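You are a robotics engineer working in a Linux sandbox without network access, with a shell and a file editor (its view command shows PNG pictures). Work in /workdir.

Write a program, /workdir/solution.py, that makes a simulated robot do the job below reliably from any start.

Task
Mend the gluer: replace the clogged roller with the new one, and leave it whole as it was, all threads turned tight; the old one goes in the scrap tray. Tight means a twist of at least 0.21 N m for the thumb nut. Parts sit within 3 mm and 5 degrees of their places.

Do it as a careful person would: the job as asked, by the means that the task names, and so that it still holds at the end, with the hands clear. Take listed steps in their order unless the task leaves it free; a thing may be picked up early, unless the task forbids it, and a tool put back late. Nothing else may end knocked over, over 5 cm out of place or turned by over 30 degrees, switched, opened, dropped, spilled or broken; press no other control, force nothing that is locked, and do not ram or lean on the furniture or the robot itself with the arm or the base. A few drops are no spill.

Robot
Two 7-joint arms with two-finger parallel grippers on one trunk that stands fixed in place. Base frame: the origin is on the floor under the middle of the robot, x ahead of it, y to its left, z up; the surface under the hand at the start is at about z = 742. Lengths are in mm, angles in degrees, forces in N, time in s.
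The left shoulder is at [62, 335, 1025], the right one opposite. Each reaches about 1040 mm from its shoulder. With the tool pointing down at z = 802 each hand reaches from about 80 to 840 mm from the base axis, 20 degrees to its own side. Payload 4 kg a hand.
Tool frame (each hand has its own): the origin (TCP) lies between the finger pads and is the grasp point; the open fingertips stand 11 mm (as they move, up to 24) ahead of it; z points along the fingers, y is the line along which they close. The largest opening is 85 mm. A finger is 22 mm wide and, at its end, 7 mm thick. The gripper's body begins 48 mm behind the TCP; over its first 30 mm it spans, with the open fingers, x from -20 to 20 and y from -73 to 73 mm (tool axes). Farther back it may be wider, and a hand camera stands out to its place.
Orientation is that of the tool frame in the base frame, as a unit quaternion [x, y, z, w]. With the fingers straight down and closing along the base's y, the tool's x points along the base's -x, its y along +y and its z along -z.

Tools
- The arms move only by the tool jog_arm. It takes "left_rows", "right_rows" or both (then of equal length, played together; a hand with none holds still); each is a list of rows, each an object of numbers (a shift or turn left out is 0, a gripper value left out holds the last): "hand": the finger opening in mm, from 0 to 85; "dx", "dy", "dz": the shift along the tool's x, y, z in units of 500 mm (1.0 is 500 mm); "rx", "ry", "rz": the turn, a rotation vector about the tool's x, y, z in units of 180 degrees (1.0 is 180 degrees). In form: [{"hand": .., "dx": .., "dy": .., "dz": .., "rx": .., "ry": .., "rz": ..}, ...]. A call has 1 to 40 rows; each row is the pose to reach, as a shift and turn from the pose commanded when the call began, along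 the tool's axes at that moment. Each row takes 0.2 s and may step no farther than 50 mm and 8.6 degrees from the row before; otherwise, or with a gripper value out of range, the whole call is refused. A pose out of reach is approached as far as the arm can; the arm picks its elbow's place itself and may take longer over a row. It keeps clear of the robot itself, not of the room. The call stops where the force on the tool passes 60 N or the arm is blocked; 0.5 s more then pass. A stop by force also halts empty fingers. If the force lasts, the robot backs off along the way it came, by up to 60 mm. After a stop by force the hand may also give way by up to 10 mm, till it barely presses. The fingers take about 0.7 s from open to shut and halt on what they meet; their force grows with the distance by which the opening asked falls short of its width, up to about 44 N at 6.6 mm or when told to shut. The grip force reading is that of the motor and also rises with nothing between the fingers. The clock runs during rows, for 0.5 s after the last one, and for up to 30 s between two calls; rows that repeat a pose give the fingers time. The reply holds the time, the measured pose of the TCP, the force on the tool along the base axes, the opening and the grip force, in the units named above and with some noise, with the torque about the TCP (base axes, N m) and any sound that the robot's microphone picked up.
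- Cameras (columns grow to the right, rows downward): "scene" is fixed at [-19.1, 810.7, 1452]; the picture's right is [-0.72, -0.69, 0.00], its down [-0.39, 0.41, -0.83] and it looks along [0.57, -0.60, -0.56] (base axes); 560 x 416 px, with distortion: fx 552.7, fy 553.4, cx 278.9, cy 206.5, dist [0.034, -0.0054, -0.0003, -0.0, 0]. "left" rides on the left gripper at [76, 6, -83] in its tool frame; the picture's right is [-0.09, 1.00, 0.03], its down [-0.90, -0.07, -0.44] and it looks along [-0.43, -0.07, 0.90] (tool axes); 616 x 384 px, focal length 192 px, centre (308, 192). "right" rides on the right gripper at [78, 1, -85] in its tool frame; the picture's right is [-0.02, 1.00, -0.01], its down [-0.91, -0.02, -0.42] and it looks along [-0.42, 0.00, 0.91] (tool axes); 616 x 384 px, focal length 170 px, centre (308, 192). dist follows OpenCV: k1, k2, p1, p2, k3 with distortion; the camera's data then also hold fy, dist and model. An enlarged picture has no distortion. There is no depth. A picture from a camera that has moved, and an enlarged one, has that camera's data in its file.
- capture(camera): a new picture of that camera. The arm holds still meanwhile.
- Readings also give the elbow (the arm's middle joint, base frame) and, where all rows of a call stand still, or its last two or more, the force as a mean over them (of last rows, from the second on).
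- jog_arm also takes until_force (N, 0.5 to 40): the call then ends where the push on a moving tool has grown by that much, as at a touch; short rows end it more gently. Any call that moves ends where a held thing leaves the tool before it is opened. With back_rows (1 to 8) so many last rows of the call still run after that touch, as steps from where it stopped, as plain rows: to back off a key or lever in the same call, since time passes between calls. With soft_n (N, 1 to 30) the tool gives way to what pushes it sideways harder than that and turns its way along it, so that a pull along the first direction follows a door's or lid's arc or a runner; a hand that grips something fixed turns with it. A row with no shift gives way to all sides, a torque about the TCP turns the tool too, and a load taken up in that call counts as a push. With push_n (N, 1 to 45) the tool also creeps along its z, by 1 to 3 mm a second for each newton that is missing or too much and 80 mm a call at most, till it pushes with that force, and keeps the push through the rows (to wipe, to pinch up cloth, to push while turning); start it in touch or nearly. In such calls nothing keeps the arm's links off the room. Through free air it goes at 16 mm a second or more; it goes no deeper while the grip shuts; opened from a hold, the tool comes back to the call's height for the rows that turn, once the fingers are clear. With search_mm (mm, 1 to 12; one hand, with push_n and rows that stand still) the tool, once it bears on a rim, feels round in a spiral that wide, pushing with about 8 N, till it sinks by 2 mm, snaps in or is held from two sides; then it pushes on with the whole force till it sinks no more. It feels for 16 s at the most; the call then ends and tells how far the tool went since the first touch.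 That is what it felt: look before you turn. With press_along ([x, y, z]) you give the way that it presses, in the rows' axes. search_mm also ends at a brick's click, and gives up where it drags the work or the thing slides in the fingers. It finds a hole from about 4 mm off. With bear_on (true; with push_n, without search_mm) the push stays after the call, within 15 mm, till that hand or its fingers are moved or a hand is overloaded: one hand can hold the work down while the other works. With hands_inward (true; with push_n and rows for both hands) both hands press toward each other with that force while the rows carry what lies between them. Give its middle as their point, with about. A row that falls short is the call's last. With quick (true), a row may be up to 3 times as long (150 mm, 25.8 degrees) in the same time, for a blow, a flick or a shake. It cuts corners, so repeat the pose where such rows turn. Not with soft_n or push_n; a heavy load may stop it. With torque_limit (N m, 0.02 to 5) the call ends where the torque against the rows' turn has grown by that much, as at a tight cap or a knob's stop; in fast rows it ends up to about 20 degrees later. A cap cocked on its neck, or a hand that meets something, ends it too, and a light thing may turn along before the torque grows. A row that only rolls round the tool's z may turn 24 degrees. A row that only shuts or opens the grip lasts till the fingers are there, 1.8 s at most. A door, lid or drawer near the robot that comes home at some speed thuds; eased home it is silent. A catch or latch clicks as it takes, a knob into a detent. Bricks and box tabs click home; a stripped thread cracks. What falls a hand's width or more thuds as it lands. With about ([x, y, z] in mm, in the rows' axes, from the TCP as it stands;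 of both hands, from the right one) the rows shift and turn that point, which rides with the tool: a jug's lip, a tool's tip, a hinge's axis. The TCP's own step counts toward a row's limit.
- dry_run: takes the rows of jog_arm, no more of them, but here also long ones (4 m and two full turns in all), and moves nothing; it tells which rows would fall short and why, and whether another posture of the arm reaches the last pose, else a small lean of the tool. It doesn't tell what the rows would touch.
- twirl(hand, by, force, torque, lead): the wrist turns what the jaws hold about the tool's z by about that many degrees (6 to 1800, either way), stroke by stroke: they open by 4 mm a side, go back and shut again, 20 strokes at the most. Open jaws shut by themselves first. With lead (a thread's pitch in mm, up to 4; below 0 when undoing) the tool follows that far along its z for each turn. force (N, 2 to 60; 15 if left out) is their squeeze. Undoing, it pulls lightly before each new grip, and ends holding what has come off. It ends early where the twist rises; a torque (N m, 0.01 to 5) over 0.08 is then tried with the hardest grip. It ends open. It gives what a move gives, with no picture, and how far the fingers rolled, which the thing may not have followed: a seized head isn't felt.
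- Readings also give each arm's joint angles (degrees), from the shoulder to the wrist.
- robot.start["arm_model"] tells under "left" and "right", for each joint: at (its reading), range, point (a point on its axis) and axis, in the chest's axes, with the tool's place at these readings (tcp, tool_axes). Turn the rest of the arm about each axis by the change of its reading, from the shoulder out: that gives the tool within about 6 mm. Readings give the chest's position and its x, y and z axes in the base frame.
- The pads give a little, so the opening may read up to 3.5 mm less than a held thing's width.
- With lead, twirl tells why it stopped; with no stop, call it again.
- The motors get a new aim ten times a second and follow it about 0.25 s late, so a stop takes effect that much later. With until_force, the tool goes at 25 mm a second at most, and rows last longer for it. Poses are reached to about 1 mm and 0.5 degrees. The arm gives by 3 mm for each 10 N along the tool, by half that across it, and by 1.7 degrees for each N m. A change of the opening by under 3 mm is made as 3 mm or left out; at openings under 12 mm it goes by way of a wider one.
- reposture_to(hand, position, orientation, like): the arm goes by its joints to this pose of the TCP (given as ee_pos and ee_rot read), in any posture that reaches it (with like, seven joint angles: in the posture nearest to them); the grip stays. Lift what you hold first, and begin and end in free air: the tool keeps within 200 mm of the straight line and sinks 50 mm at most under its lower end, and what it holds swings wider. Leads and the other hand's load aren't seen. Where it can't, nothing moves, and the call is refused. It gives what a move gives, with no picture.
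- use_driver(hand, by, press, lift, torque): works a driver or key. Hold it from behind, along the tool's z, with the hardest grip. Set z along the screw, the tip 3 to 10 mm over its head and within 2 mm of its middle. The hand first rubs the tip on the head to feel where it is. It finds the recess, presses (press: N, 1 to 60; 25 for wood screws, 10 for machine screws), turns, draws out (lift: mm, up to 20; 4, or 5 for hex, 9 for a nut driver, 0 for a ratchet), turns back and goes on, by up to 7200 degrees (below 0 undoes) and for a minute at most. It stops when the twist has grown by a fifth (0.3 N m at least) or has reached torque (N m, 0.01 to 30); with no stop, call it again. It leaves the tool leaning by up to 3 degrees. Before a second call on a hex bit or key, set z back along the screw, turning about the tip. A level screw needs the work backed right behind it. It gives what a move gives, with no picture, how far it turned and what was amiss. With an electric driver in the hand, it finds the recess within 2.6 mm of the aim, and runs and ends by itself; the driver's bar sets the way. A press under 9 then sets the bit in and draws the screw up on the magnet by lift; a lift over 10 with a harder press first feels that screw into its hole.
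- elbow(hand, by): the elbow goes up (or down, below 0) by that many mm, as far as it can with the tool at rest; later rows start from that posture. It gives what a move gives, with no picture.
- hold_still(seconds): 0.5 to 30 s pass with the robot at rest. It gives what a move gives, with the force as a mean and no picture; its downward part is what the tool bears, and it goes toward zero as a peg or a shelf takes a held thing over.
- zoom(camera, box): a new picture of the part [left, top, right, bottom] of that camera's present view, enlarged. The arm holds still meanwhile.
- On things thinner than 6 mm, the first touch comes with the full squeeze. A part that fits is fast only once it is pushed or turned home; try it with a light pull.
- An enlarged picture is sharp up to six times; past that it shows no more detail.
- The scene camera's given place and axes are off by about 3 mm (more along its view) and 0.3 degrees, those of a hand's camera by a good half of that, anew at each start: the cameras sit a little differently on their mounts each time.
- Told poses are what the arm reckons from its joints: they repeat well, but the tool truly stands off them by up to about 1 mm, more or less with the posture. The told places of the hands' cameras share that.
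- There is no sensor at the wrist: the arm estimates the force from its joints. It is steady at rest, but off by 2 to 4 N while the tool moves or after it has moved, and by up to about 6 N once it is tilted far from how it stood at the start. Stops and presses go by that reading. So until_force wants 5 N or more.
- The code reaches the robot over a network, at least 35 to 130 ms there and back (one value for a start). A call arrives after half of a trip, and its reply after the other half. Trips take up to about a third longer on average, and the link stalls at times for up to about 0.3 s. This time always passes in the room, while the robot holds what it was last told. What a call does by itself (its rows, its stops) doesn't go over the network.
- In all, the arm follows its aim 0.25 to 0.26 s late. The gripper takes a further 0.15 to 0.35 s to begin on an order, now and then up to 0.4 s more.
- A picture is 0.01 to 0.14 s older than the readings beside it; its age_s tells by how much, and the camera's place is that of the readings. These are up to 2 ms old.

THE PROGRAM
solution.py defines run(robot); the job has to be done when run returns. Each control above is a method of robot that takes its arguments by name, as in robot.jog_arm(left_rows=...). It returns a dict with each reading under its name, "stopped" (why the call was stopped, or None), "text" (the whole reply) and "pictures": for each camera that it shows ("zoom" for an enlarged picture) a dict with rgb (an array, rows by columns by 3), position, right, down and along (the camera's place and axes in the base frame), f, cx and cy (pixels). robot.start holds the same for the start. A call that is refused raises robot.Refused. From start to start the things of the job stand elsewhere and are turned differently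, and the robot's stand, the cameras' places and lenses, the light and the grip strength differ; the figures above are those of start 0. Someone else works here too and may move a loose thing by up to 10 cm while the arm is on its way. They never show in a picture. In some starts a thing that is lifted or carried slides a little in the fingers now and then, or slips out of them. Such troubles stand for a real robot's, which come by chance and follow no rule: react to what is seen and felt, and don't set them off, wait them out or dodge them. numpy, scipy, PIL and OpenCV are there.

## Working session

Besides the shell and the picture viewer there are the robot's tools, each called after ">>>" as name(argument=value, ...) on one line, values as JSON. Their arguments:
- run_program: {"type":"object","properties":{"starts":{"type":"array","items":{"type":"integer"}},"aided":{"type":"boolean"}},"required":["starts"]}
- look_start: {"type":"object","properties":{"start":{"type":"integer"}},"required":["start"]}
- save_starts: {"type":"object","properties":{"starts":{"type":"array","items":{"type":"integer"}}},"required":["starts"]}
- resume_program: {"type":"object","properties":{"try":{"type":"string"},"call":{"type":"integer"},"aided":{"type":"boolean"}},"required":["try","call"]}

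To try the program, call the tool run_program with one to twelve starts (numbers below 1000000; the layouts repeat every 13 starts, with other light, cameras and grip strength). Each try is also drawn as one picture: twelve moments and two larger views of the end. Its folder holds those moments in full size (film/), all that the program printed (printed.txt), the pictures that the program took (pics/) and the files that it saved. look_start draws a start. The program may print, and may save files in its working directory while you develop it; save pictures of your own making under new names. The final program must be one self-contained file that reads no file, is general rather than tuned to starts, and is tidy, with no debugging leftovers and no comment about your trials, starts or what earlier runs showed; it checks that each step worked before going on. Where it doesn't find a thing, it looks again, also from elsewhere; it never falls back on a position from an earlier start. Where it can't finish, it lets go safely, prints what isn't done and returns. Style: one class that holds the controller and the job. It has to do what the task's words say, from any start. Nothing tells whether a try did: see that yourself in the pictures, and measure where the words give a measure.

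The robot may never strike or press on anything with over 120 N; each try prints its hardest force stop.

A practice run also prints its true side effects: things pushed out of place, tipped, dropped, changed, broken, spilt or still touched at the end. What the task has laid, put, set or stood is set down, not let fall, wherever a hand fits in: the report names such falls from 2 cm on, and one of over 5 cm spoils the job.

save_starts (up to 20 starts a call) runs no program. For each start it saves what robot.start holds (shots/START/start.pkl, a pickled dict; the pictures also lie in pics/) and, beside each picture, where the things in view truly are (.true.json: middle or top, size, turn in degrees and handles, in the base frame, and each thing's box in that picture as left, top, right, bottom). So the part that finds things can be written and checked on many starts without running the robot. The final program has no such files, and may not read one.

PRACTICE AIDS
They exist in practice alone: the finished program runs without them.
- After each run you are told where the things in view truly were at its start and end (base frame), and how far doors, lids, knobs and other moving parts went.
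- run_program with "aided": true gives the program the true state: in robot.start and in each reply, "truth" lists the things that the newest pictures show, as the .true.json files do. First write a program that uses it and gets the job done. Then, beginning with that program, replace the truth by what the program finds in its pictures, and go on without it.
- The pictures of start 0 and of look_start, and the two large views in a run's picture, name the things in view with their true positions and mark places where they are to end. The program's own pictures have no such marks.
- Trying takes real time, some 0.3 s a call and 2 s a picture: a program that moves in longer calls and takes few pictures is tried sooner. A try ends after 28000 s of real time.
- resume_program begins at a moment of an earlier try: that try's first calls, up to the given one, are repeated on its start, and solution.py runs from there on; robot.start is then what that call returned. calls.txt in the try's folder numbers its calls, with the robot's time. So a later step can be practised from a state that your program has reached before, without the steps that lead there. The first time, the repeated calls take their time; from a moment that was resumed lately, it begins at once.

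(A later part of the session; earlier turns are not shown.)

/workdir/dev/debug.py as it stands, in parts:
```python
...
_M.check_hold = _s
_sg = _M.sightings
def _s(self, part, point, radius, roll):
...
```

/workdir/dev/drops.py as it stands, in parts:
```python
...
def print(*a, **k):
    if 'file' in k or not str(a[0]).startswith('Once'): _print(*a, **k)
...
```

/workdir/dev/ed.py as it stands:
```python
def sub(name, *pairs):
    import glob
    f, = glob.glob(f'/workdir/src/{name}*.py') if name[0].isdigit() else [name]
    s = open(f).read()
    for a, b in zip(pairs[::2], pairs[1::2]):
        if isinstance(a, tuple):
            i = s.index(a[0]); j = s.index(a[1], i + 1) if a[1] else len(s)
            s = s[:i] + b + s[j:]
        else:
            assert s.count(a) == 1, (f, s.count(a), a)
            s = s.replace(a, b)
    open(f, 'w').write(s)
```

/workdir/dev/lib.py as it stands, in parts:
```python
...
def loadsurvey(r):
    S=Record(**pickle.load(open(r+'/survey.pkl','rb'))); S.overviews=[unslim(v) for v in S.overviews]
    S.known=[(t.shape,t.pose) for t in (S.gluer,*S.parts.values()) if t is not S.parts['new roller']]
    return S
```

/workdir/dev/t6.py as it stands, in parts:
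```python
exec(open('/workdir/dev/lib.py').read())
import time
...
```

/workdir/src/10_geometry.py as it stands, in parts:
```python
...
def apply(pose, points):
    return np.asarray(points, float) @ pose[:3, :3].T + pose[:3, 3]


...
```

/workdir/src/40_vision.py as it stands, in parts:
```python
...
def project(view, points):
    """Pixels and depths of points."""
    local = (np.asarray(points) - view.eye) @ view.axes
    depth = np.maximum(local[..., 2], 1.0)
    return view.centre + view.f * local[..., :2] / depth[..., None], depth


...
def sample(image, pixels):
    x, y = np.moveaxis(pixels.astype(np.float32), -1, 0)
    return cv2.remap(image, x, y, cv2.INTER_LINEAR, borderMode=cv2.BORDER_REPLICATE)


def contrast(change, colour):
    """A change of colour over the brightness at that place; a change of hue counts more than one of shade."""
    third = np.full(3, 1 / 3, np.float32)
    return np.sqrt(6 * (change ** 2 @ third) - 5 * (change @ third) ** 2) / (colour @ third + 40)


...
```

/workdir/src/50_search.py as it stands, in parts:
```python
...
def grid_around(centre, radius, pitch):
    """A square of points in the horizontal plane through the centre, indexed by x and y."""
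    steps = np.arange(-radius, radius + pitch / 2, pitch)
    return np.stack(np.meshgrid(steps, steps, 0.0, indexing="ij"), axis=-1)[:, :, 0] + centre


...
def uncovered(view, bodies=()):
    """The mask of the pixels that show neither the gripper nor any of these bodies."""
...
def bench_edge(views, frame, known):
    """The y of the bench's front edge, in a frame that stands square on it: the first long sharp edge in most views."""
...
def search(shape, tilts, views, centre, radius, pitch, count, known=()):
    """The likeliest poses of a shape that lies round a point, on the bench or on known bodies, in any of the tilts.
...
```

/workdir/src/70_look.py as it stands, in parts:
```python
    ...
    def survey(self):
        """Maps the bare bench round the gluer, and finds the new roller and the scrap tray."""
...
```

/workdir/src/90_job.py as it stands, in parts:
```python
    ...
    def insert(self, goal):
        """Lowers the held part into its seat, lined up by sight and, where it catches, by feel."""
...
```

View /workdir/v/a.png

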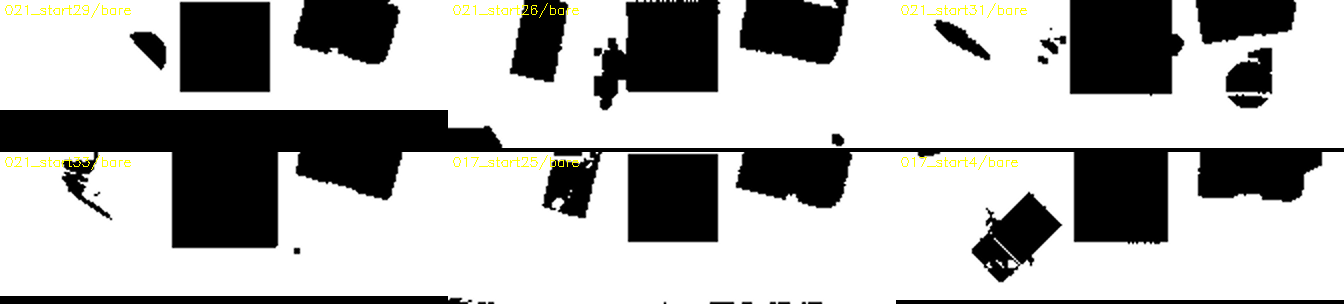

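```bash
cd /workdir && cat > dev/at.py <<'E'
import sys,re,cv2,numpy as np
# at.py run start:call ... : the last close sighting before the call, and the first sight after it
ims=[]
for a in sys.argv[2:]:
    s,c=a.split(':'); r=f'/workdir/runs/{sys.argv[1]}_start{s}'; c=int(c); L=open(r+'/log.txt').read().split('\n')
    n=lambda l:int(l[1:].split()[0]) if l.startswith('[') else -1
    S=[l for l in L if ' sightings ' in l and n(l)<=c][-1]; F=[l for l in L if ' sight ' in l and n(l)>c][:1]
    G=[l for l in L if 'choose_grip ->' in l and n(l)>=c][:1]
    T=[l for l in L if 'true' in l and n(l)==c][:1]
    print(a,re.sub(' +',' ',S.split('s [',1)[-1])[:50],*[re.sub(r' +|array',' ',x.split('->')[1]) for x in T+G],*[re.sub(' +',' ',x.split('sight')[1]) for x in F])
    im=cv2.imread(f"{r}/s{int(re.search(r' s(\d+) ',S).group(1)):03d}.jpg")[:,116:500]
    f=cv2.imread(f"{r}/f{int(re.search(r' f(\d+) ',F[0]).group(1)):03d}.jpg")[:,116:500] if F else im*0
    im=cv2.resize(np.hstack([im,f]),None,fx=0.6,fy=0.6,interpolation=cv2.INTER_AREA); cv2.putText(im,a,(4,14),0,0.5,(0,255,255)); ims.append(im)
while len(ims)%3: ims.append(ims[0]*0)
cv2.imwrite('/workdir/v/a.png',np.vstack([np.hstack(ims[i:i+3]) for i in range(0,len(ims),3)]))
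E
python dev/at.py 021 27:279 27:407 28:634 31:234 31:406 32:289 34:313 34:712 34:737 26:804 26:999 32:264
```

```text
27:279 -156 273 24] 0.57/0.57 [-145 290 12]F 0.39/0.44 [-  true [ ([ 52, -230, -730]),  ([-78, -45, 120])]  left [861. 256.5 788.7][ 18. -27.9 -5.3] w 26 price 100 roll 26 strain 29 clash 19  right nut 0.62 d [-2.7 2.6 12.5 -9.2 16.3 -0.4]
27:407 -186 289 23] 0.58/0.60 [-196 286 23] 0.55/0.57 [-2  true [ ([ 52, -230, -730]),  ([-78, -45, 120])]  left [875.4 290.4 787.3][ 25.9 -26.8 -19.3] w 26 price 100 roll 27 strain 33 clash 23  right nut 0.70 d [-2.5 -0.7 5.8 -9.1 16.8 0.6]
28:634 -55 -36 29]F 0.56/0.71 [-55 -36 29] 0.56/0.67 [-43  true [ ([ 170, -121, 11]),  ([-51, -30, 31])]  right [478.9 -31.5 772.9][-14. -51.5 -24.5] w 28 price 100 roll -77 strain 58 clash 155  left nut 0.00 d [ 0. 0. 0. -0. 0. 0.]
31:234 109 -19 69] 0.55/0.66 [ 85 -21 30]F 0.23/0.35 [ 87  true [ ([121, -15, 81])]  left [490.6 82.6 845.5][-76.4 22.7 -0.2] w 16 price 0 roll -38 strain 24 clash 95  bridge 0.69 d [ 0.1 0.5 1.3 0.3 -0.7 -0.1]
31:406 323 27 13]F 0.59/0.74 [323 27 13] 0.60/0.69 [324 2  true [ ([335, 28, 15]),  ([-96, 1, 77])]  left [ 536.5 -119.4 778.7][ 4.3 -0.1 -0.1] w 45 price 100 roll 48 strain 2 clash 7  right spacer 0.78 d [ 0.3 0.2 0.6 0.1 0. -0.1]
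32:289  188 -125 27] 0.76/0.93 [ 189 -125 31]F 0.40/0.62   true [ ([ 196, -127, 20]),  ([-91, 0, 72])]  left [ 529.9 -203.1 786.4][-161.6 22.3 55.5] w 29 price 100 roll -118 strain 63 clash 464  right spacer 0.84 d [ 0.5 -0.1 0.8 0.3 0.7 0.4]
34:313  70 -114 15] 0.78/0.95 [ 70 -114 15] 0.78/0.95 [ 7  true [ ([ 60, -118, 16]),  ([197, -34, 14])]  left [533.8 173.5 778.2][16.8 -8. -1.8] w 42 price 100 roll 38 strain 9 clash 149  left spacer 0.87 d [ 0.3 -0.2 1.3 0.4 -0.2 0.1]
34:712 -23 259 16]F 0.67/0.90 [-37 255 16] 0.69/0.86 [-20  true [ ([-89, 1, 71]),  ([372, -77, 15])]  left [657.6 337.3 830.5][-91.1 -2.9 -0.1] w 13 price 0 roll -93 strain 6 clash 11  left spacer 0.72 d [ 0.2 -0.1 0.2 0.1 1. -0.1]
34:737 153 87 13]F 0.77/0.96 [153 87 13] 0.78/0.92 [153 8  true [ ([155, 96, 14]),  ([372, -77, 15])]  left [756.8 71.1 772.8][-17.2 -24.9 -0.1] w 13 price 40 roll 4 strain 25 clash 103  left spacer 0.84 d [ 0. 0.2 0.7 -0. 0.7 -0.1]
26:804 -54 -32 26] 0.63/0.63 [-53 -32 28]F 0.52/0.58 [-49  true [ ([ 406, -197, 10]),  ([-2593, -1795, -726])]  right [402. 214.1 781.3][ 32.2 -38.9 -39.9] w 26 price 100 roll -48 strain 55 clash 182  bridge 0.88 d [-0. 0.8 0.6 0.3 0.2 -0.1]
26:999  5 -108 16] 0.77/0.94 [ 5 -108 16] 0.77/0.94 [ 9 -  true [ ([ 375, -119, 13]),  ([ 2, -99, 20])]  left [361.8 143.7 777.5][-172.4 27. -38.7] w 13 price 0 roll -111 strain 49 clash 91
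32:264 251 -64 15] 0.77/0.91 [251 -64 15] 0.77/0.91 [251   true [ ([255, -74, 15]),  ([-91, 0, 72])]  right [ 592.5 -277.9 782.9][115.7 11.9 -2.7] w 43 price 100 roll 103 strain 15 clash 13  right spacer 0.88 d [0.4 0.2 0.6 0.9 0.6 0.3]
```

View /workdir/v/a.png

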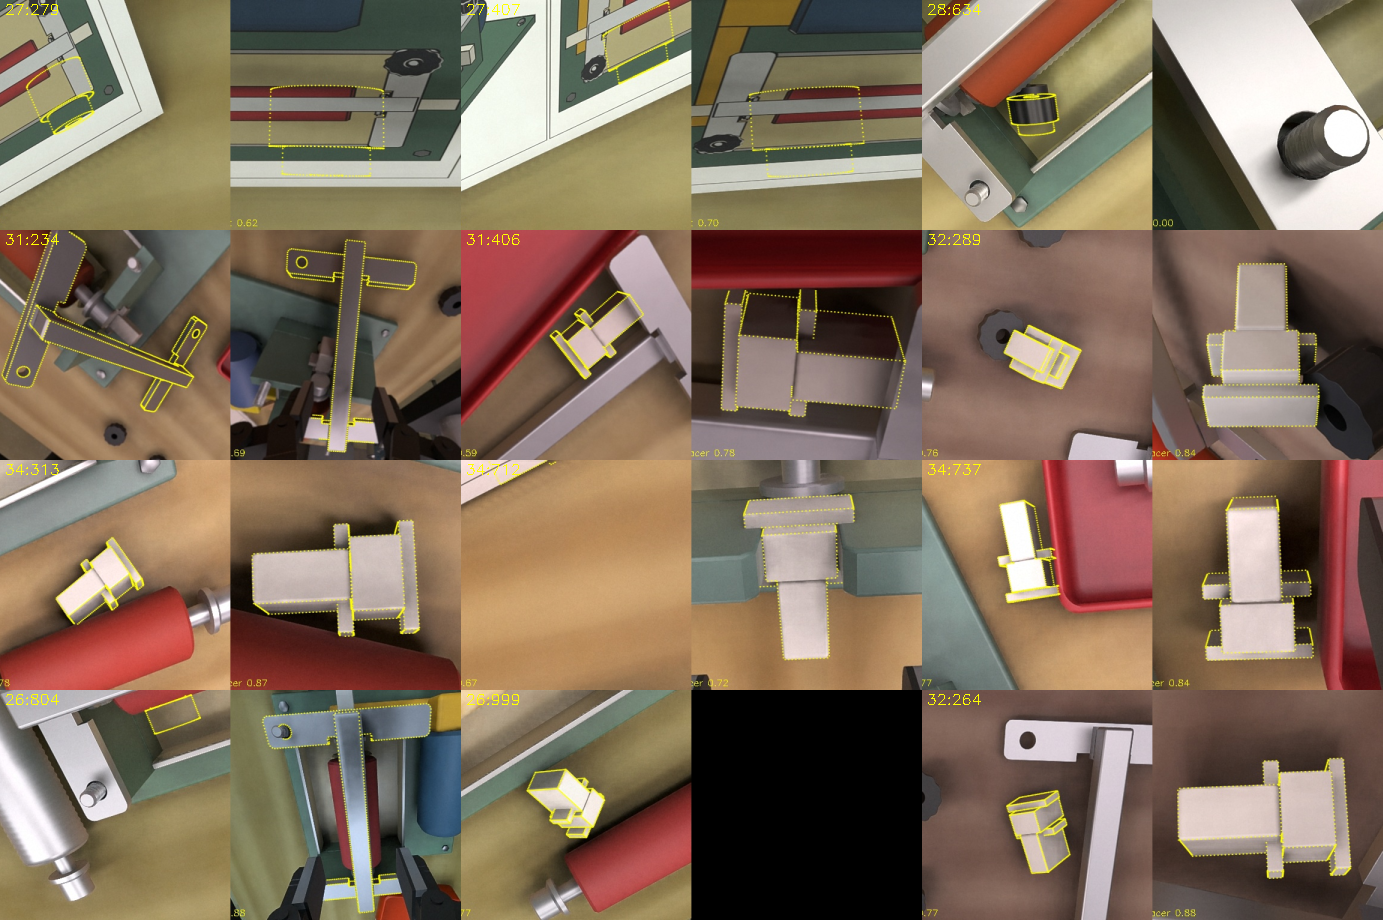

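```bash
cd /workdir && python - <<'E'
import sys; sys.path.insert(0,'/workdir/dev')
from ed import sub
sub('50', ('def bench_edge', 'def thinned'), '''def bench_edge(views, frame, known):
    """The y of the bench's front edge, in a frame that stands square on it: the first edge that runs all along."""
    strip, sharpness = grid_around((0, -400, 0), 300, 2.0), []
    for view in views:
        pixels, _ = project(view, apply(frame, strip))
        image = cv2.blur(sample(view.smooth, pixels), (1, 30))
        seen = cv2.erode(sample(uncovered(view, known), pixels), np.ones((30, 9))) == 1
        change = ndimage.correlate1d(image, [0.4, 0, 0, -1, 0, 0, 0, 1, 0, 0, -0.4], axis=1)
        sharpness.append(np.ma.array(ndimage.maximum_filter(contrast(change, image), (1, 3)), mask=~seen))
    sharpness = np.ma.median(np.ma.median(np.ma.stack(sharpness), axis=0), axis=0).filled(0)
    return strip[0, np.flatnonzero(sharpness >= min(0.075, sharpness.max() / 2))[-1], 1]


''')
E
cat > dev/t9.py <<'E'
exec(open('/workdir/dev/lib.py').read())
out=[]
for r in sorted(glob.glob('/workdir/runs/0*/survey.pkl')):
    r=r[:-11]
    try: S=loadsurvey(r)
    except Exception as e: continue
    out.append(f"{r[14:].replace('_start',':')}={bench_edge(S.overviews,S.gluer.pose,S.known):.0f}")
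print(*out)
E
python dev/t9.py; grep -h -B3 "slipped" runs/01[235]_start*/log.txt | cut -c1-120 | grep "slipped"; for r in 015_start1 013_start2 012_start1 012_start2 017_start25 021_start31; do for c in $(grep "slipped" runs/$r/log.txt | sed 's/^\[\([0-9]*\).*/\1/'); do sed -n "$((c))p" runs/$r/raw.txt | cut -c1-100; done; done
```

```text
012:1=-220 012:11=-212 012:2=-220 012:4=-222 012:5=-216 012:6=-216 012:7=-216 012:9=-212 013:0=-214 013:2=-218 013:7=-214 015:1=-220 015:10=-300 015:11=-212 015:12=-216 015:3=-224 015:5=-214 015:6=-216 015:8=-216 015:9=-212 016:11=-214 016:18=-212 016:20=-214 016:25=-222 016:4=-224 016:9=-212 017:11=-212 017:14=-214 017:15=-218 017:25=-224 017:4=-224 017:9=-212 021:26=-218 021:27=-224 021:28=-220 021:29=-222 021:31=-214 021:32=-222 021:33=-214 021:34=-216
[242 437] !! park the left spacer slipped out of the fingers
[369 631] !! insert the pressure roller slipped out of the fingers
[452 783] !! insert the bridge slipped out of the fingers
452 783.0 l jog_arm glide<move<travel 3 [ 486.8 -180.   804.1][ 0.8 -0.2 -0.1] F [ 0.6  1.5 -1.5] M 
242 436.6 r jog_arm glide<move<park 3 [ 490.1 -272.6  828.3][-0.6 -0.4  0.1] F [ 1.6 -0.9 -0.2] M [0
369 630.7 r jog_arm glide<move<travel 4 [366.7 -89.5 909.2][89.2  0.1  0.2] F [-1.4 -0.6  0.1] M [ 0
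262 443.5 l jog_arm glide<touch_down<lower 6 [448.  -71.1 804.4][-86.  -12.6  -0.2] F [-0.8  0.9 -0.
291 485.7 l jog_arm glide<move<park 3 [433.8 -86.4 844.8][ 3.5  0.1 -0.3] F [-0.7  1.5  1.9] M [-0.0
210 375.9 l jog_arm glide<move<_move 11 [456.9  29.6 937.6][-43.2  -0.    0.3] F [ 0.8 -0.6  0.2] M 
```

```bash
cd /workdir && cat mk.sh && wc -l src/*.py dev/*.py && ls runs | tail -20
```

```text
#!/bin/sh
# mk.sh [final]: builds solution.py
cd /workdir
if [ "$1" = final ]; then cat src/*.py > solution.py; else cat src/*.py dev/debug.py $1 > solution.py; fi
python -c "import ast;ast.parse(open('solution.py').read())" && wc -l solution.py
   104 src/10_geometry.py
   118 src/20_solids.py
   148 src/30_parts.py
   187 src/40_vision.py
   177 src/50_search.py
   197 src/60_arm.py
   217 src/70_look.py
   109 src/80_plan.py
   300 src/90_job.py
    15 dev/at.py
    70 dev/base.py
    50 dev/bundle.py
    10 dev/c1.py
    43 dev/c2.py
    33 dev/cal.py
    31 dev/col.py
   121 dev/debug.py
    22 dev/drops.py
    26 dev/e1.py
    16 dev/e2.py
    20 dev/e3.py
    75 dev/e4.py
    67 dev/e5.py
    19 dev/e6.py
    35 dev/e7.py
    12 dev/ed.py
    12 dev/j.py
    44 dev/lib.py
    15 dev/m.py
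    57 dev/pmodel.py
    12 dev/t1.py
    12 dev/t2.py
    14 dev/t3.py
    17 dev/t4.py
    15 dev/t5.py
    18 dev/t6.py
    14 dev/t7.py
    22 dev/t8.py
     8 dev/t9.py
    19 dev/top.py
    19 dev/x1.py
     2 dev/x2.py
     4 dev/x3.py
    19 dev/x4.py
  2545 total
016_start25
016_start4
016_start9
017_start11
017_start14
017_start15
017_start25
017_start4
017_start9
018_start11
019_start11
020_start25
021_start26
021_start27
021_start28
021_start29
021_start31
021_start32
021_start33
021_start34
```

```bash
cd /workdir && cat src/10_geometry.py src/20_solids.py src/30_parts.py
```

```text
"""Mends the bench gluer: takes it apart, swaps the clogged roller for the new one and builds it up again.

Things are found by fitting solid models to the edges and colours in the pictures. Lengths are in mm, angles in
degrees, and a pose is a 4 x 4 matrix in the base frame.
"""
from contextlib import suppress
from functools import lru_cache
from itertools import product
from types import SimpleNamespace as Record

import cv2
import numpy as np
from scipy import ndimage
from scipy.spatial import KDTree
from scipy.spatial.transform import Rotation


# ---------------------------------------------------------------------------------------------------------- poses

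DOWN = np.diag([1.0, -1.0, -1.0, 1.0])


def shift(x=0.0, y=0.0, z=0.0):
    pose = np.eye(4)
    pose[:3, 3] = x, y, z
    return pose


def turn(x=0.0, y=0.0, z=0.0):
    """The pose that turns by this rotation vector."""
    pose = np.eye(4)
    pose[:3, :3] = cv2.Rodrigues(np.radians([x, y, z]))[0]
    return pose


def stretch(x, y, z):
    return np.diag([x, y, z, 1.0])


def turn_about(point, vector):
    return shift(*point) @ turn(*vector) @ shift(*-np.asarray(point))


def rotation_of(pose):
    return Rotation.from_matrix(pose[:3, :3]).as_rotvec(degrees=True)


def inverse(pose):
    return np.linalg.inv(pose)


def apply(pose, points):
    return np.asarray(points, float) @ pose[:3, :3].T + pose[:3, 3]


def unit(vectors):
    return vectors / np.maximum(np.linalg.norm(vectors, axis=-1, keepdims=True), 1e-12)


def length(vector):
    return float(np.linalg.norm(vector))


def wrap(angle, period=360.0):
    return (angle + period / 2) % period - period / 2


def heading(vector):
    return float(np.degrees(np.arctan2(vector[1], vector[0])))


def arc(cosine):
    return float(np.degrees(np.arccos(min(1.0, max(-1.0, cosine)))))


def swing(start, end):
    """The shortest rotation vector that takes one direction into another."""
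    return unit(np.cross(start, end)) * arc(start @ end)


def level_frame(pose):
    """The upright frame with a pose's origin and heading."""
    return shift(*pose[:3, 3]) @ turn(z=heading(pose[:3, 0]))


def raised(pose, height):
    return shift(z=height) @ pose


def backed(tool, distance):
    """The tool pose moved up as steeply as the plane of its fingers allows."""
    return shift(*distance * unit((0, 0, 1) - tool[2, 1] * tool[:3, 1])) @ tool


def lean_and_yaw(tool):
    """Splits a tool's orientation into its lean from straight down and the heading of its x axis."""
    lean = swing(DOWN[:3, 2], tool[:3, 2])
    return lean, heading((turn(*-lean) @ tool)[:3, 0])


def tool_pose(position, yaw, lean=(0.0, 0.0, 0.0)):
    return shift(*position) @ turn(*lean) @ turn(z=yaw) @ DOWN


# --------------------------------------------------------------------------------------------------- solid models

GREEN, BLUE, ORANGE, RED, BLACK, GREY, PLAIN = range(7)


def loft(lower, upper, colour, fillet=0.0):
    """The convex solid between two polygons with equally many corners."""
    lower, upper = np.asarray(lower, float), np.asarray(upper, float)
    count = len(lower)
    after = np.roll(np.arange(count), -1)
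    faces = [np.array([lower[i], lower[j], upper[j], upper[i]]) for i, j in enumerate(after)] + [lower, upper]
    corners = np.vstack([lower, upper])
    normals = unit(np.array([np.cross(face, np.roll(face, -1, axis=0)).sum(0) for face in faces]))
    middles = np.array([face.mean(0) for face in faces])
    normals *= np.sign(((middles - corners.mean(0)) * normals).sum(1))[:, None]
    edges = []
    for i, j in enumerate(after):
        edges += [(lower[i], lower[j], i, count), (upper[i], upper[j], i, count + 1), (lower[j], upper[j], i, j)]
    return Record(faces=faces, normals=normals, offsets=(normals * middles).sum(1), edges=edges, corners=corners,
                  colour=colour, fillet=fillet)


def ring(axis, level, polygon):
    return np.insert(np.asarray(polygon, float), axis, level, axis=1)


def prism(axis, span, polygon, colour, fillet=0.0):
    return loft(ring(axis, span[0], polygon), ring(axis, span[1], polygon), colour, fillet)


def box(x, y, z, colour, fillet=0.0):
    return prism(2, z, [(x[0], y[0]), (x[1], y[0]), (x[1], y[1]), (x[0], y[1])], colour, fillet)


def circle(radius, sides):
    angles = np.arange(sides) * 2 * np.pi / sides
    return radius * np.column_stack([np.cos(angles), np.sin(angles)])


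def turned(axis, span, radii, colour, centre=(0.0, 0.0), sides=32):
    """A cylinder (one radius) or a cone (two)."""
    ends = [ring(axis, level, circle(radius, sides) + centre) for level, radius in zip(span, np.resize(radii, 2))]
    return loft(*ends, colour)


def inside(solids, points, margin=0.0):
    within = np.zeros(len(points), bool)
    for solid in solids:
        within |= (points @ solid.normals.T < solid.offsets + margin).all(1)
    return within


def edge_samples(solids, spacing):
    """Rows of point, tangent, the two faces' normals and fillet along all edges that are not flush or buried."""
    rows = []
    for solid in solids:
        for start, end, first, second in solid.edges:
            count = max(1, round(length(end - start) / spacing))
            rest = np.r_[unit(end - start), solid.normals[first], solid.normals[second], solid.fillet]
            points = start + np.outer((np.arange(count) + 0.5) / count, end - start)
            rows.append(np.hstack([points, np.tile(rest, (count, 1))]))
    rows = np.vstack(rows)
    point, first, second = rows[:, :3], rows[:, 6:9], rows[:, 9:12]
    cosine = (first * second).sum(1, keepdims=True)
    flush = np.zeros(len(rows), bool)
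    for one, other in ((first, second), (second, first)):
        beyond = point + 0.2 * unit(other - cosine * one)
        flush |= inside(solids, beyond - 0.03 * one) & ~inside(solids, beyond + 0.03 * one)
    return rows[~flush | (cosine[:, 0] > 0.8)]


def face_samples(solids, spacing):
    """Rows of point, normal and colour, spread over the faces that have a telling colour."""
    random = np.random.default_rng(0)
    rows = [np.empty((0, 7))]
    for solid in solids:
        for face, normal in zip(solid.faces if solid.colour != PLAIN else [], solid.normals):
            area = length(np.cross(face, np.roll(face, -1, axis=0)).sum(0)) / 2
            count = int(area / spacing ** 2 + random.random())
            a, b = random.uniform(0.08, 0.92, (2, count, 1))
            p, q, r, s = face[np.arange(4) * len(face) // 4]
            points = (1 - b) * ((1 - a) * p + a * q) + b * ((1 - a) * s + a * r)
            rows.append(np.hstack([points, np.tile(np.r_[normal, solid.colour], (count, 1))]))
    return np.vstack(rows)


def placed(solids, pose):
    return [loft(*(apply(pose, end) for end in solid.faces[-2:]), solid.colour, solid.fillet) for solid in solids]


def make_shape(solids, spacing, scale=1.0):
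    solids = placed(solids, stretch(scale, scale, scale))
    return Record(solids=solids, edges=edge_samples(solids, spacing), faces=face_samples(solids, 3 * spacing),
                  corners=np.vstack([solid.corners for solid in solids]))


def apart(shape, first, second):
    """How far two poses of a shape differ, be it turned in a way that leaves it the same."""
    return KDTree(apply(first, shape.corners)).query(apply(second, shape.corners))[0].max()


def first_hit(bodies, eye, points):
    """The share of the way from the eye to each point that is clear of the bodies, each a pair of shape and pose."""
    clear = np.ones(len(points), np.float32)
    for shape, pose in bodies:
        back = inverse(pose)
        origin = apply(back, eye)
        rays = (apply(back, points) - origin).astype(np.float32)
        for solid in shape.solids:
            slope = rays @ solid.normals.T.astype(np.float32)
            slope[slope == 0] = 1e-9
            crossing = (solid.offsets - 0.15 - solid.normals @ origin).astype(np.float32) / slope
            enter = np.where(slope < 0, crossing, 0).max(1, initial=0)
            leave = np.where(slope > 0, crossing, 1).min(1, initial=1)
            clear = np.where(enter < np.minimum(leave, clear), enter, clear)
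    return clear


# ------------------------------------------------------------------------------------- the gluer, at nominal size
# Its frame: x along the rollers, y toward the motor, z up from the bench under the middle of the rollers.

WALL_X, WALL_TOP, STRAP_TOP, BRIDGE_TOP = 76.5, 100.5, 108.2, 131.6
STUD_Y, STUD_TOP, PITCH, THREAD = 45.3, 121.3, 1.25, 8.0
ROLLER_RADIUS, NUT_HEIGHT = 20.7, 19.0
TRAY_FLOOR, TRAY_RIM = 4.0, 35.0
MAKESHIFT = 100


def frame_solids():
    solids = [box((-113.2, 113.2), (-80.2, 141.7), (0, 10.9), GREEN, 1.5),
              box((-70.9, 70.9), (-54.2, 54.2), (10.9, 15), PLAIN),
              turned(0, (-64, 40.6), 30, BLUE, (103.9, 43.8)),
              turned(0, (40.6, 47.3), (30, 23.4), BLUE, (103.9, 43.8)),
              box((-96.2, -66.2), (80.7, 129.3), (10.9, 63.3), ORANGE, 3),
              box((-96.6, -82.8), (-18.8, 80.7), (10.9, 34.1), ORANGE, 3)]
    cheek = np.array([(9.9, 37.9), (58.5, 37.9), (58.5, WALL_TOP), (12.85, WALL_TOP), (9.9, 97.55)])
    for side in (1, -1):
        wall, stud = (side * 70.9, side * 82.15), (side * WALL_X, side * STUD_Y)
        solids += [box(wall, (-58.5, 58.5), (10.9, 37.9), GREEN, 0.7),
                   prism(0, wall, cheek, GREEN, 0.7),
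                   prism(0, wall, cheek * [-1, 1], GREEN, 0.7),
                   turned(2, (WALL_TOP, STUD_TOP - 0.9), 3.72, PLAIN, stud, 16),
                   turned(2, (STUD_TOP - 0.9, STUD_TOP), (3.72, 2.82), PLAIN, stud, 16),
                   box((-70.9, 70.9), (side * 54.2, side * 57.1), (10.9, 43.6), PLAIN)]
    return solids


def roller_solids(colour):
    solids = [turned(0, (-50.2, 50.2), ROLLER_RADIUS, colour, sides=40)]
    for side in (1, -1):
        solids += [turned(0, (side * 50.2, side * 52.05), (ROLLER_RADIUS, 18.85), colour, sides=40),
                   turned(0, (side * 52.05, side * 65.2), 5.66, PLAIN, sides=16),
                   turned(0, (side * 65.2, side * 68.0), 12.6, PLAIN, sides=28),
                   turned(0, (side * 68.0, side * 82.3), 9.4, GREY, sides=24)]
    return solids


def spacer_solids():
    """The block that slides in a wall's slot, its two flanges, and the tab that points outward along x."""
    return [box((-6.35, 6.35), (-9.35, 9.35), (-12.35, 12.35), GREY, 0.5),
            box((-10.2, -6.35), (-14.1, 14.1), (-6.7, 6.7), GREY, 0.3),
            box((6.35, 10.2), (-14.1, 14.1), (-6.7, 6.7), GREY, 0.3),
            box((6.35, 30.9), (-6.55, 6.55), (-12.35, 12.35), GREY, 1.2)]


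def bridge_solids():
    solids = [box((-84.3, 84.3), (-7.45, 7.45), (14.1, 31.1), GREY, 1.5)]
    strap = np.array([(66.2, 16.1), (86.9, 16.1), (86.9, 55.9), (84.4, 58.4), (68.7, 58.4), (66.2, 55.9)])
    for side in (1, -1):
        solids += [box((side * 71.1, side * 84.3), (-7.45, 7.45), (7.7, 14.1), GREY, 0.7),
                   box((side * 70.9, side * 86.9), (-16.1, 16.1), (0, 7.7), GREY),
                   prism(2, (0, 7.7), strap * [side, 1], GREY),
                   prism(2, (0, 7.7), strap * [side, -1], GREY),
                   turned(2, (-0.05, 7.75), 4.7, PLAIN, (side * WALL_X, side * STUD_Y), 24)]
    return solids


def nut_solids():
    top = NUT_HEIGHT / 2
    return [turned(2, (-top, -3.4), 10.1, BLACK, sides=24),
            turned(2, (-3.4, top), 13.2, BLACK, sides=50),
            turned(2, (-top - 0.05, top + 0.05), 4.05, PLAIN)]


def tray_shape(size=(230, 125)):
    """The scrap tray, about the middle of its foot."""
    x, y = np.divide(size, 2)
    solids = [box((-x, x), (-y, y), (0, TRAY_FLOOR), RED)]
    for side in (1, -1):
        solids += [box((side * (x - 6), side * x), (-y, y), (0, TRAY_RIM), RED),
                   box((-x, x), (side * (y - 6), side * y), (0, TRAY_RIM), RED)]
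    return make_shape(solids, 4.0)


def fingertip(opening):
    """How far the fingertips stand ahead of the TCP."""
    return np.sqrt(57.15 ** 2 - (opening / 2 - 5.3) ** 2) - 33.0


def hand_solids(opening):
    """The gripper in its tool frame, a little oversize."""
    tip, inner = fingertip(opening), opening / 2 - 0.7
    finger = np.array([(inner, tip + 1), (inner + 9.5, tip + 1), (inner + 17, tip - 10), (inner + 17, tip - 40),
                       (inner, tip - 40)])
    links = np.array([(inner, tip - 37), (inner + 23, tip - 33), (inner + 43, -55), (2, -62), (2, -52)])
    solids = [box((-38, 38), (-50, 50), (-150, -72), PLAIN), box((-21, 21), (-30, 30), (-80, -50), PLAIN)]
    for side in (1, -1):
        solids += [prism(0, (-12.5, 12.5), finger * [side, 1], PLAIN), prism(0, (-20, 20), links * [side, 1], PLAIN)]
    return solids


@lru_cache
def hand_points(opening, eye):
    """Points on the gripper, its camera and the wrist, in the tool frame."""
    camera = placed([box((-26, 26), (-26, 26), (-45, 10), PLAIN)], shift(*eye))
    wrist = box((-50, 90), (-50, 50), (-260, -150), PLAIN)
    return np.vstack([edge_samples(hand_solids(opening) + camera, 8), edge_samples([wrist], 25)])[:, :3]


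def make_parts(scale):
    """The gluer's parts by name, at this size.

    Each has its seat in the gluer's frame, how far above that it first meets its guides (entry), the turns that leave
    it the same (twins), the ways to lie on the bench, the right one first (rests), further ways to lie propped on
    something (tilts), and its grips. Grips that cost MAKESHIFT only serve to move it or turn it over.
    """
    def kind(solids, spacing, twins, rests, tips, holds):
        grips = [Record(pose=shift(x * scale, 0, z * scale) @ turn(z=yaw) @ turn(y=lean) @ DOWN
                        @ shift(z=depth * scale - fingertip(width * scale)), width=width * scale, price=price)
                 for width, (x, z), depth, yaws, leans, price in holds for yaw, lean in product(yaws, leans)]
        rests = [shift(z=height * scale) @ pose for height, pose in rests]
        tilts = rests + [turn(y=angle) @ turn(z=tip) for tip, angle in product(tips, (18, 40))]
        return dict(shape=make_shape(solids, spacing, scale), twins=twins, rests=rests, tilts=tilts, grips=grips)

    def roller(colour):
        return kind(roller_solids(colour), 2.0, [turn(z=a) @ turn(x=b) for a in (0, 180) for b in range(0, 360, 15)],
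                    [(ROLLER_RADIUS, turn())], [0],
                    [(2 * ROLLER_RADIUS, (0, 0), depth, [0], slight, price) for depth, price in ((12, 0), (7, 8))])

    slight, steep = (0, 12, -12, 24, -24), range(-54, 55, 18)
    nut = kind(nut_solids(), 1.0, [turn(z=a) for a in range(0, 360, 15)],
               [(NUT_HEIGHT / 2, turn()), (13.2, turn(y=90)), (NUT_HEIGHT / 2, turn(y=180))], [0],
               [(26.3, (0, 3), 7, [0], [0], 0), (26.3, (0, 0), 1.5, [0], range(0, 360, 18), MAKESHIFT)])
    spacer = kind(spacer_solids(), 1.0, [turn(), turn(x=180)],
                  [(12.35, turn()), (10.2, turn(y=-90)), (14.1, turn(x=90)), (16.7, turn(y=20) @ turn(x=90)),
                   (30.9, turn(y=90))], [0, 90, 180],
                  [(13.1, (26, 0), 6.5, [180], slight, 0), (13.1, (26, 0), 6.5, [0], slight, 40),
                   (13.1, (23, 0), 2, [0, 180], steep, MAKESHIFT), (28.2, (0, 0), 2, [0, 180], steep, MAKESHIFT),
                   (41.1, (10.35, 0), 2, [90, -90], steep, MAKESHIFT)])
    bridge = kind(bridge_solids(), 2.0, [turn(), turn(z=180)], [(0, turn())], [0, 55, 90, 125],
                  [(14.9, (0, 22.6), 8.5, [0], slight, 0)])
    nut_level = STRAP_TOP + NUT_HEIGHT / 2
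    table = [("clogged roller", roller(PLAIN), (0, 0, 47.3), 0, WALL_TOP + 12.6),
             ("new roller", roller(GREY), (0, 0, 47.3), 0, WALL_TOP + 12.6),
             ("left spacer", spacer, (WALL_X, 0, 69.1), 180, WALL_TOP + 12.35),
             ("right spacer", spacer, (WALL_X, 0, 69.1), 0, WALL_TOP + 12.35),
             ("pressure roller", roller(RED), (0, 0, 90.6), 0, WALL_TOP + 12.6),
             ("bridge", bridge, (0, 0, WALL_TOP), 0, STUD_TOP),
             ("left nut", nut, (WALL_X, STUD_Y, nut_level), 180, STUD_TOP + NUT_HEIGHT / 2),
             ("right nut", nut, (WALL_X, STUD_Y, nut_level), 0, STUD_TOP + NUT_HEIGHT / 2)]
    return {name: Record(name=name, seat=turn(z=yaw) @ shift(*np.multiply(place, scale)),
                         entry=(gate - place[2]) * scale, thread=THREAD * scale * (fields is nut),
                         pose=None, lost=True, flat=True, seated=False, done=False, **fields)
            for name, fields, place, yaw, gate in table}
```

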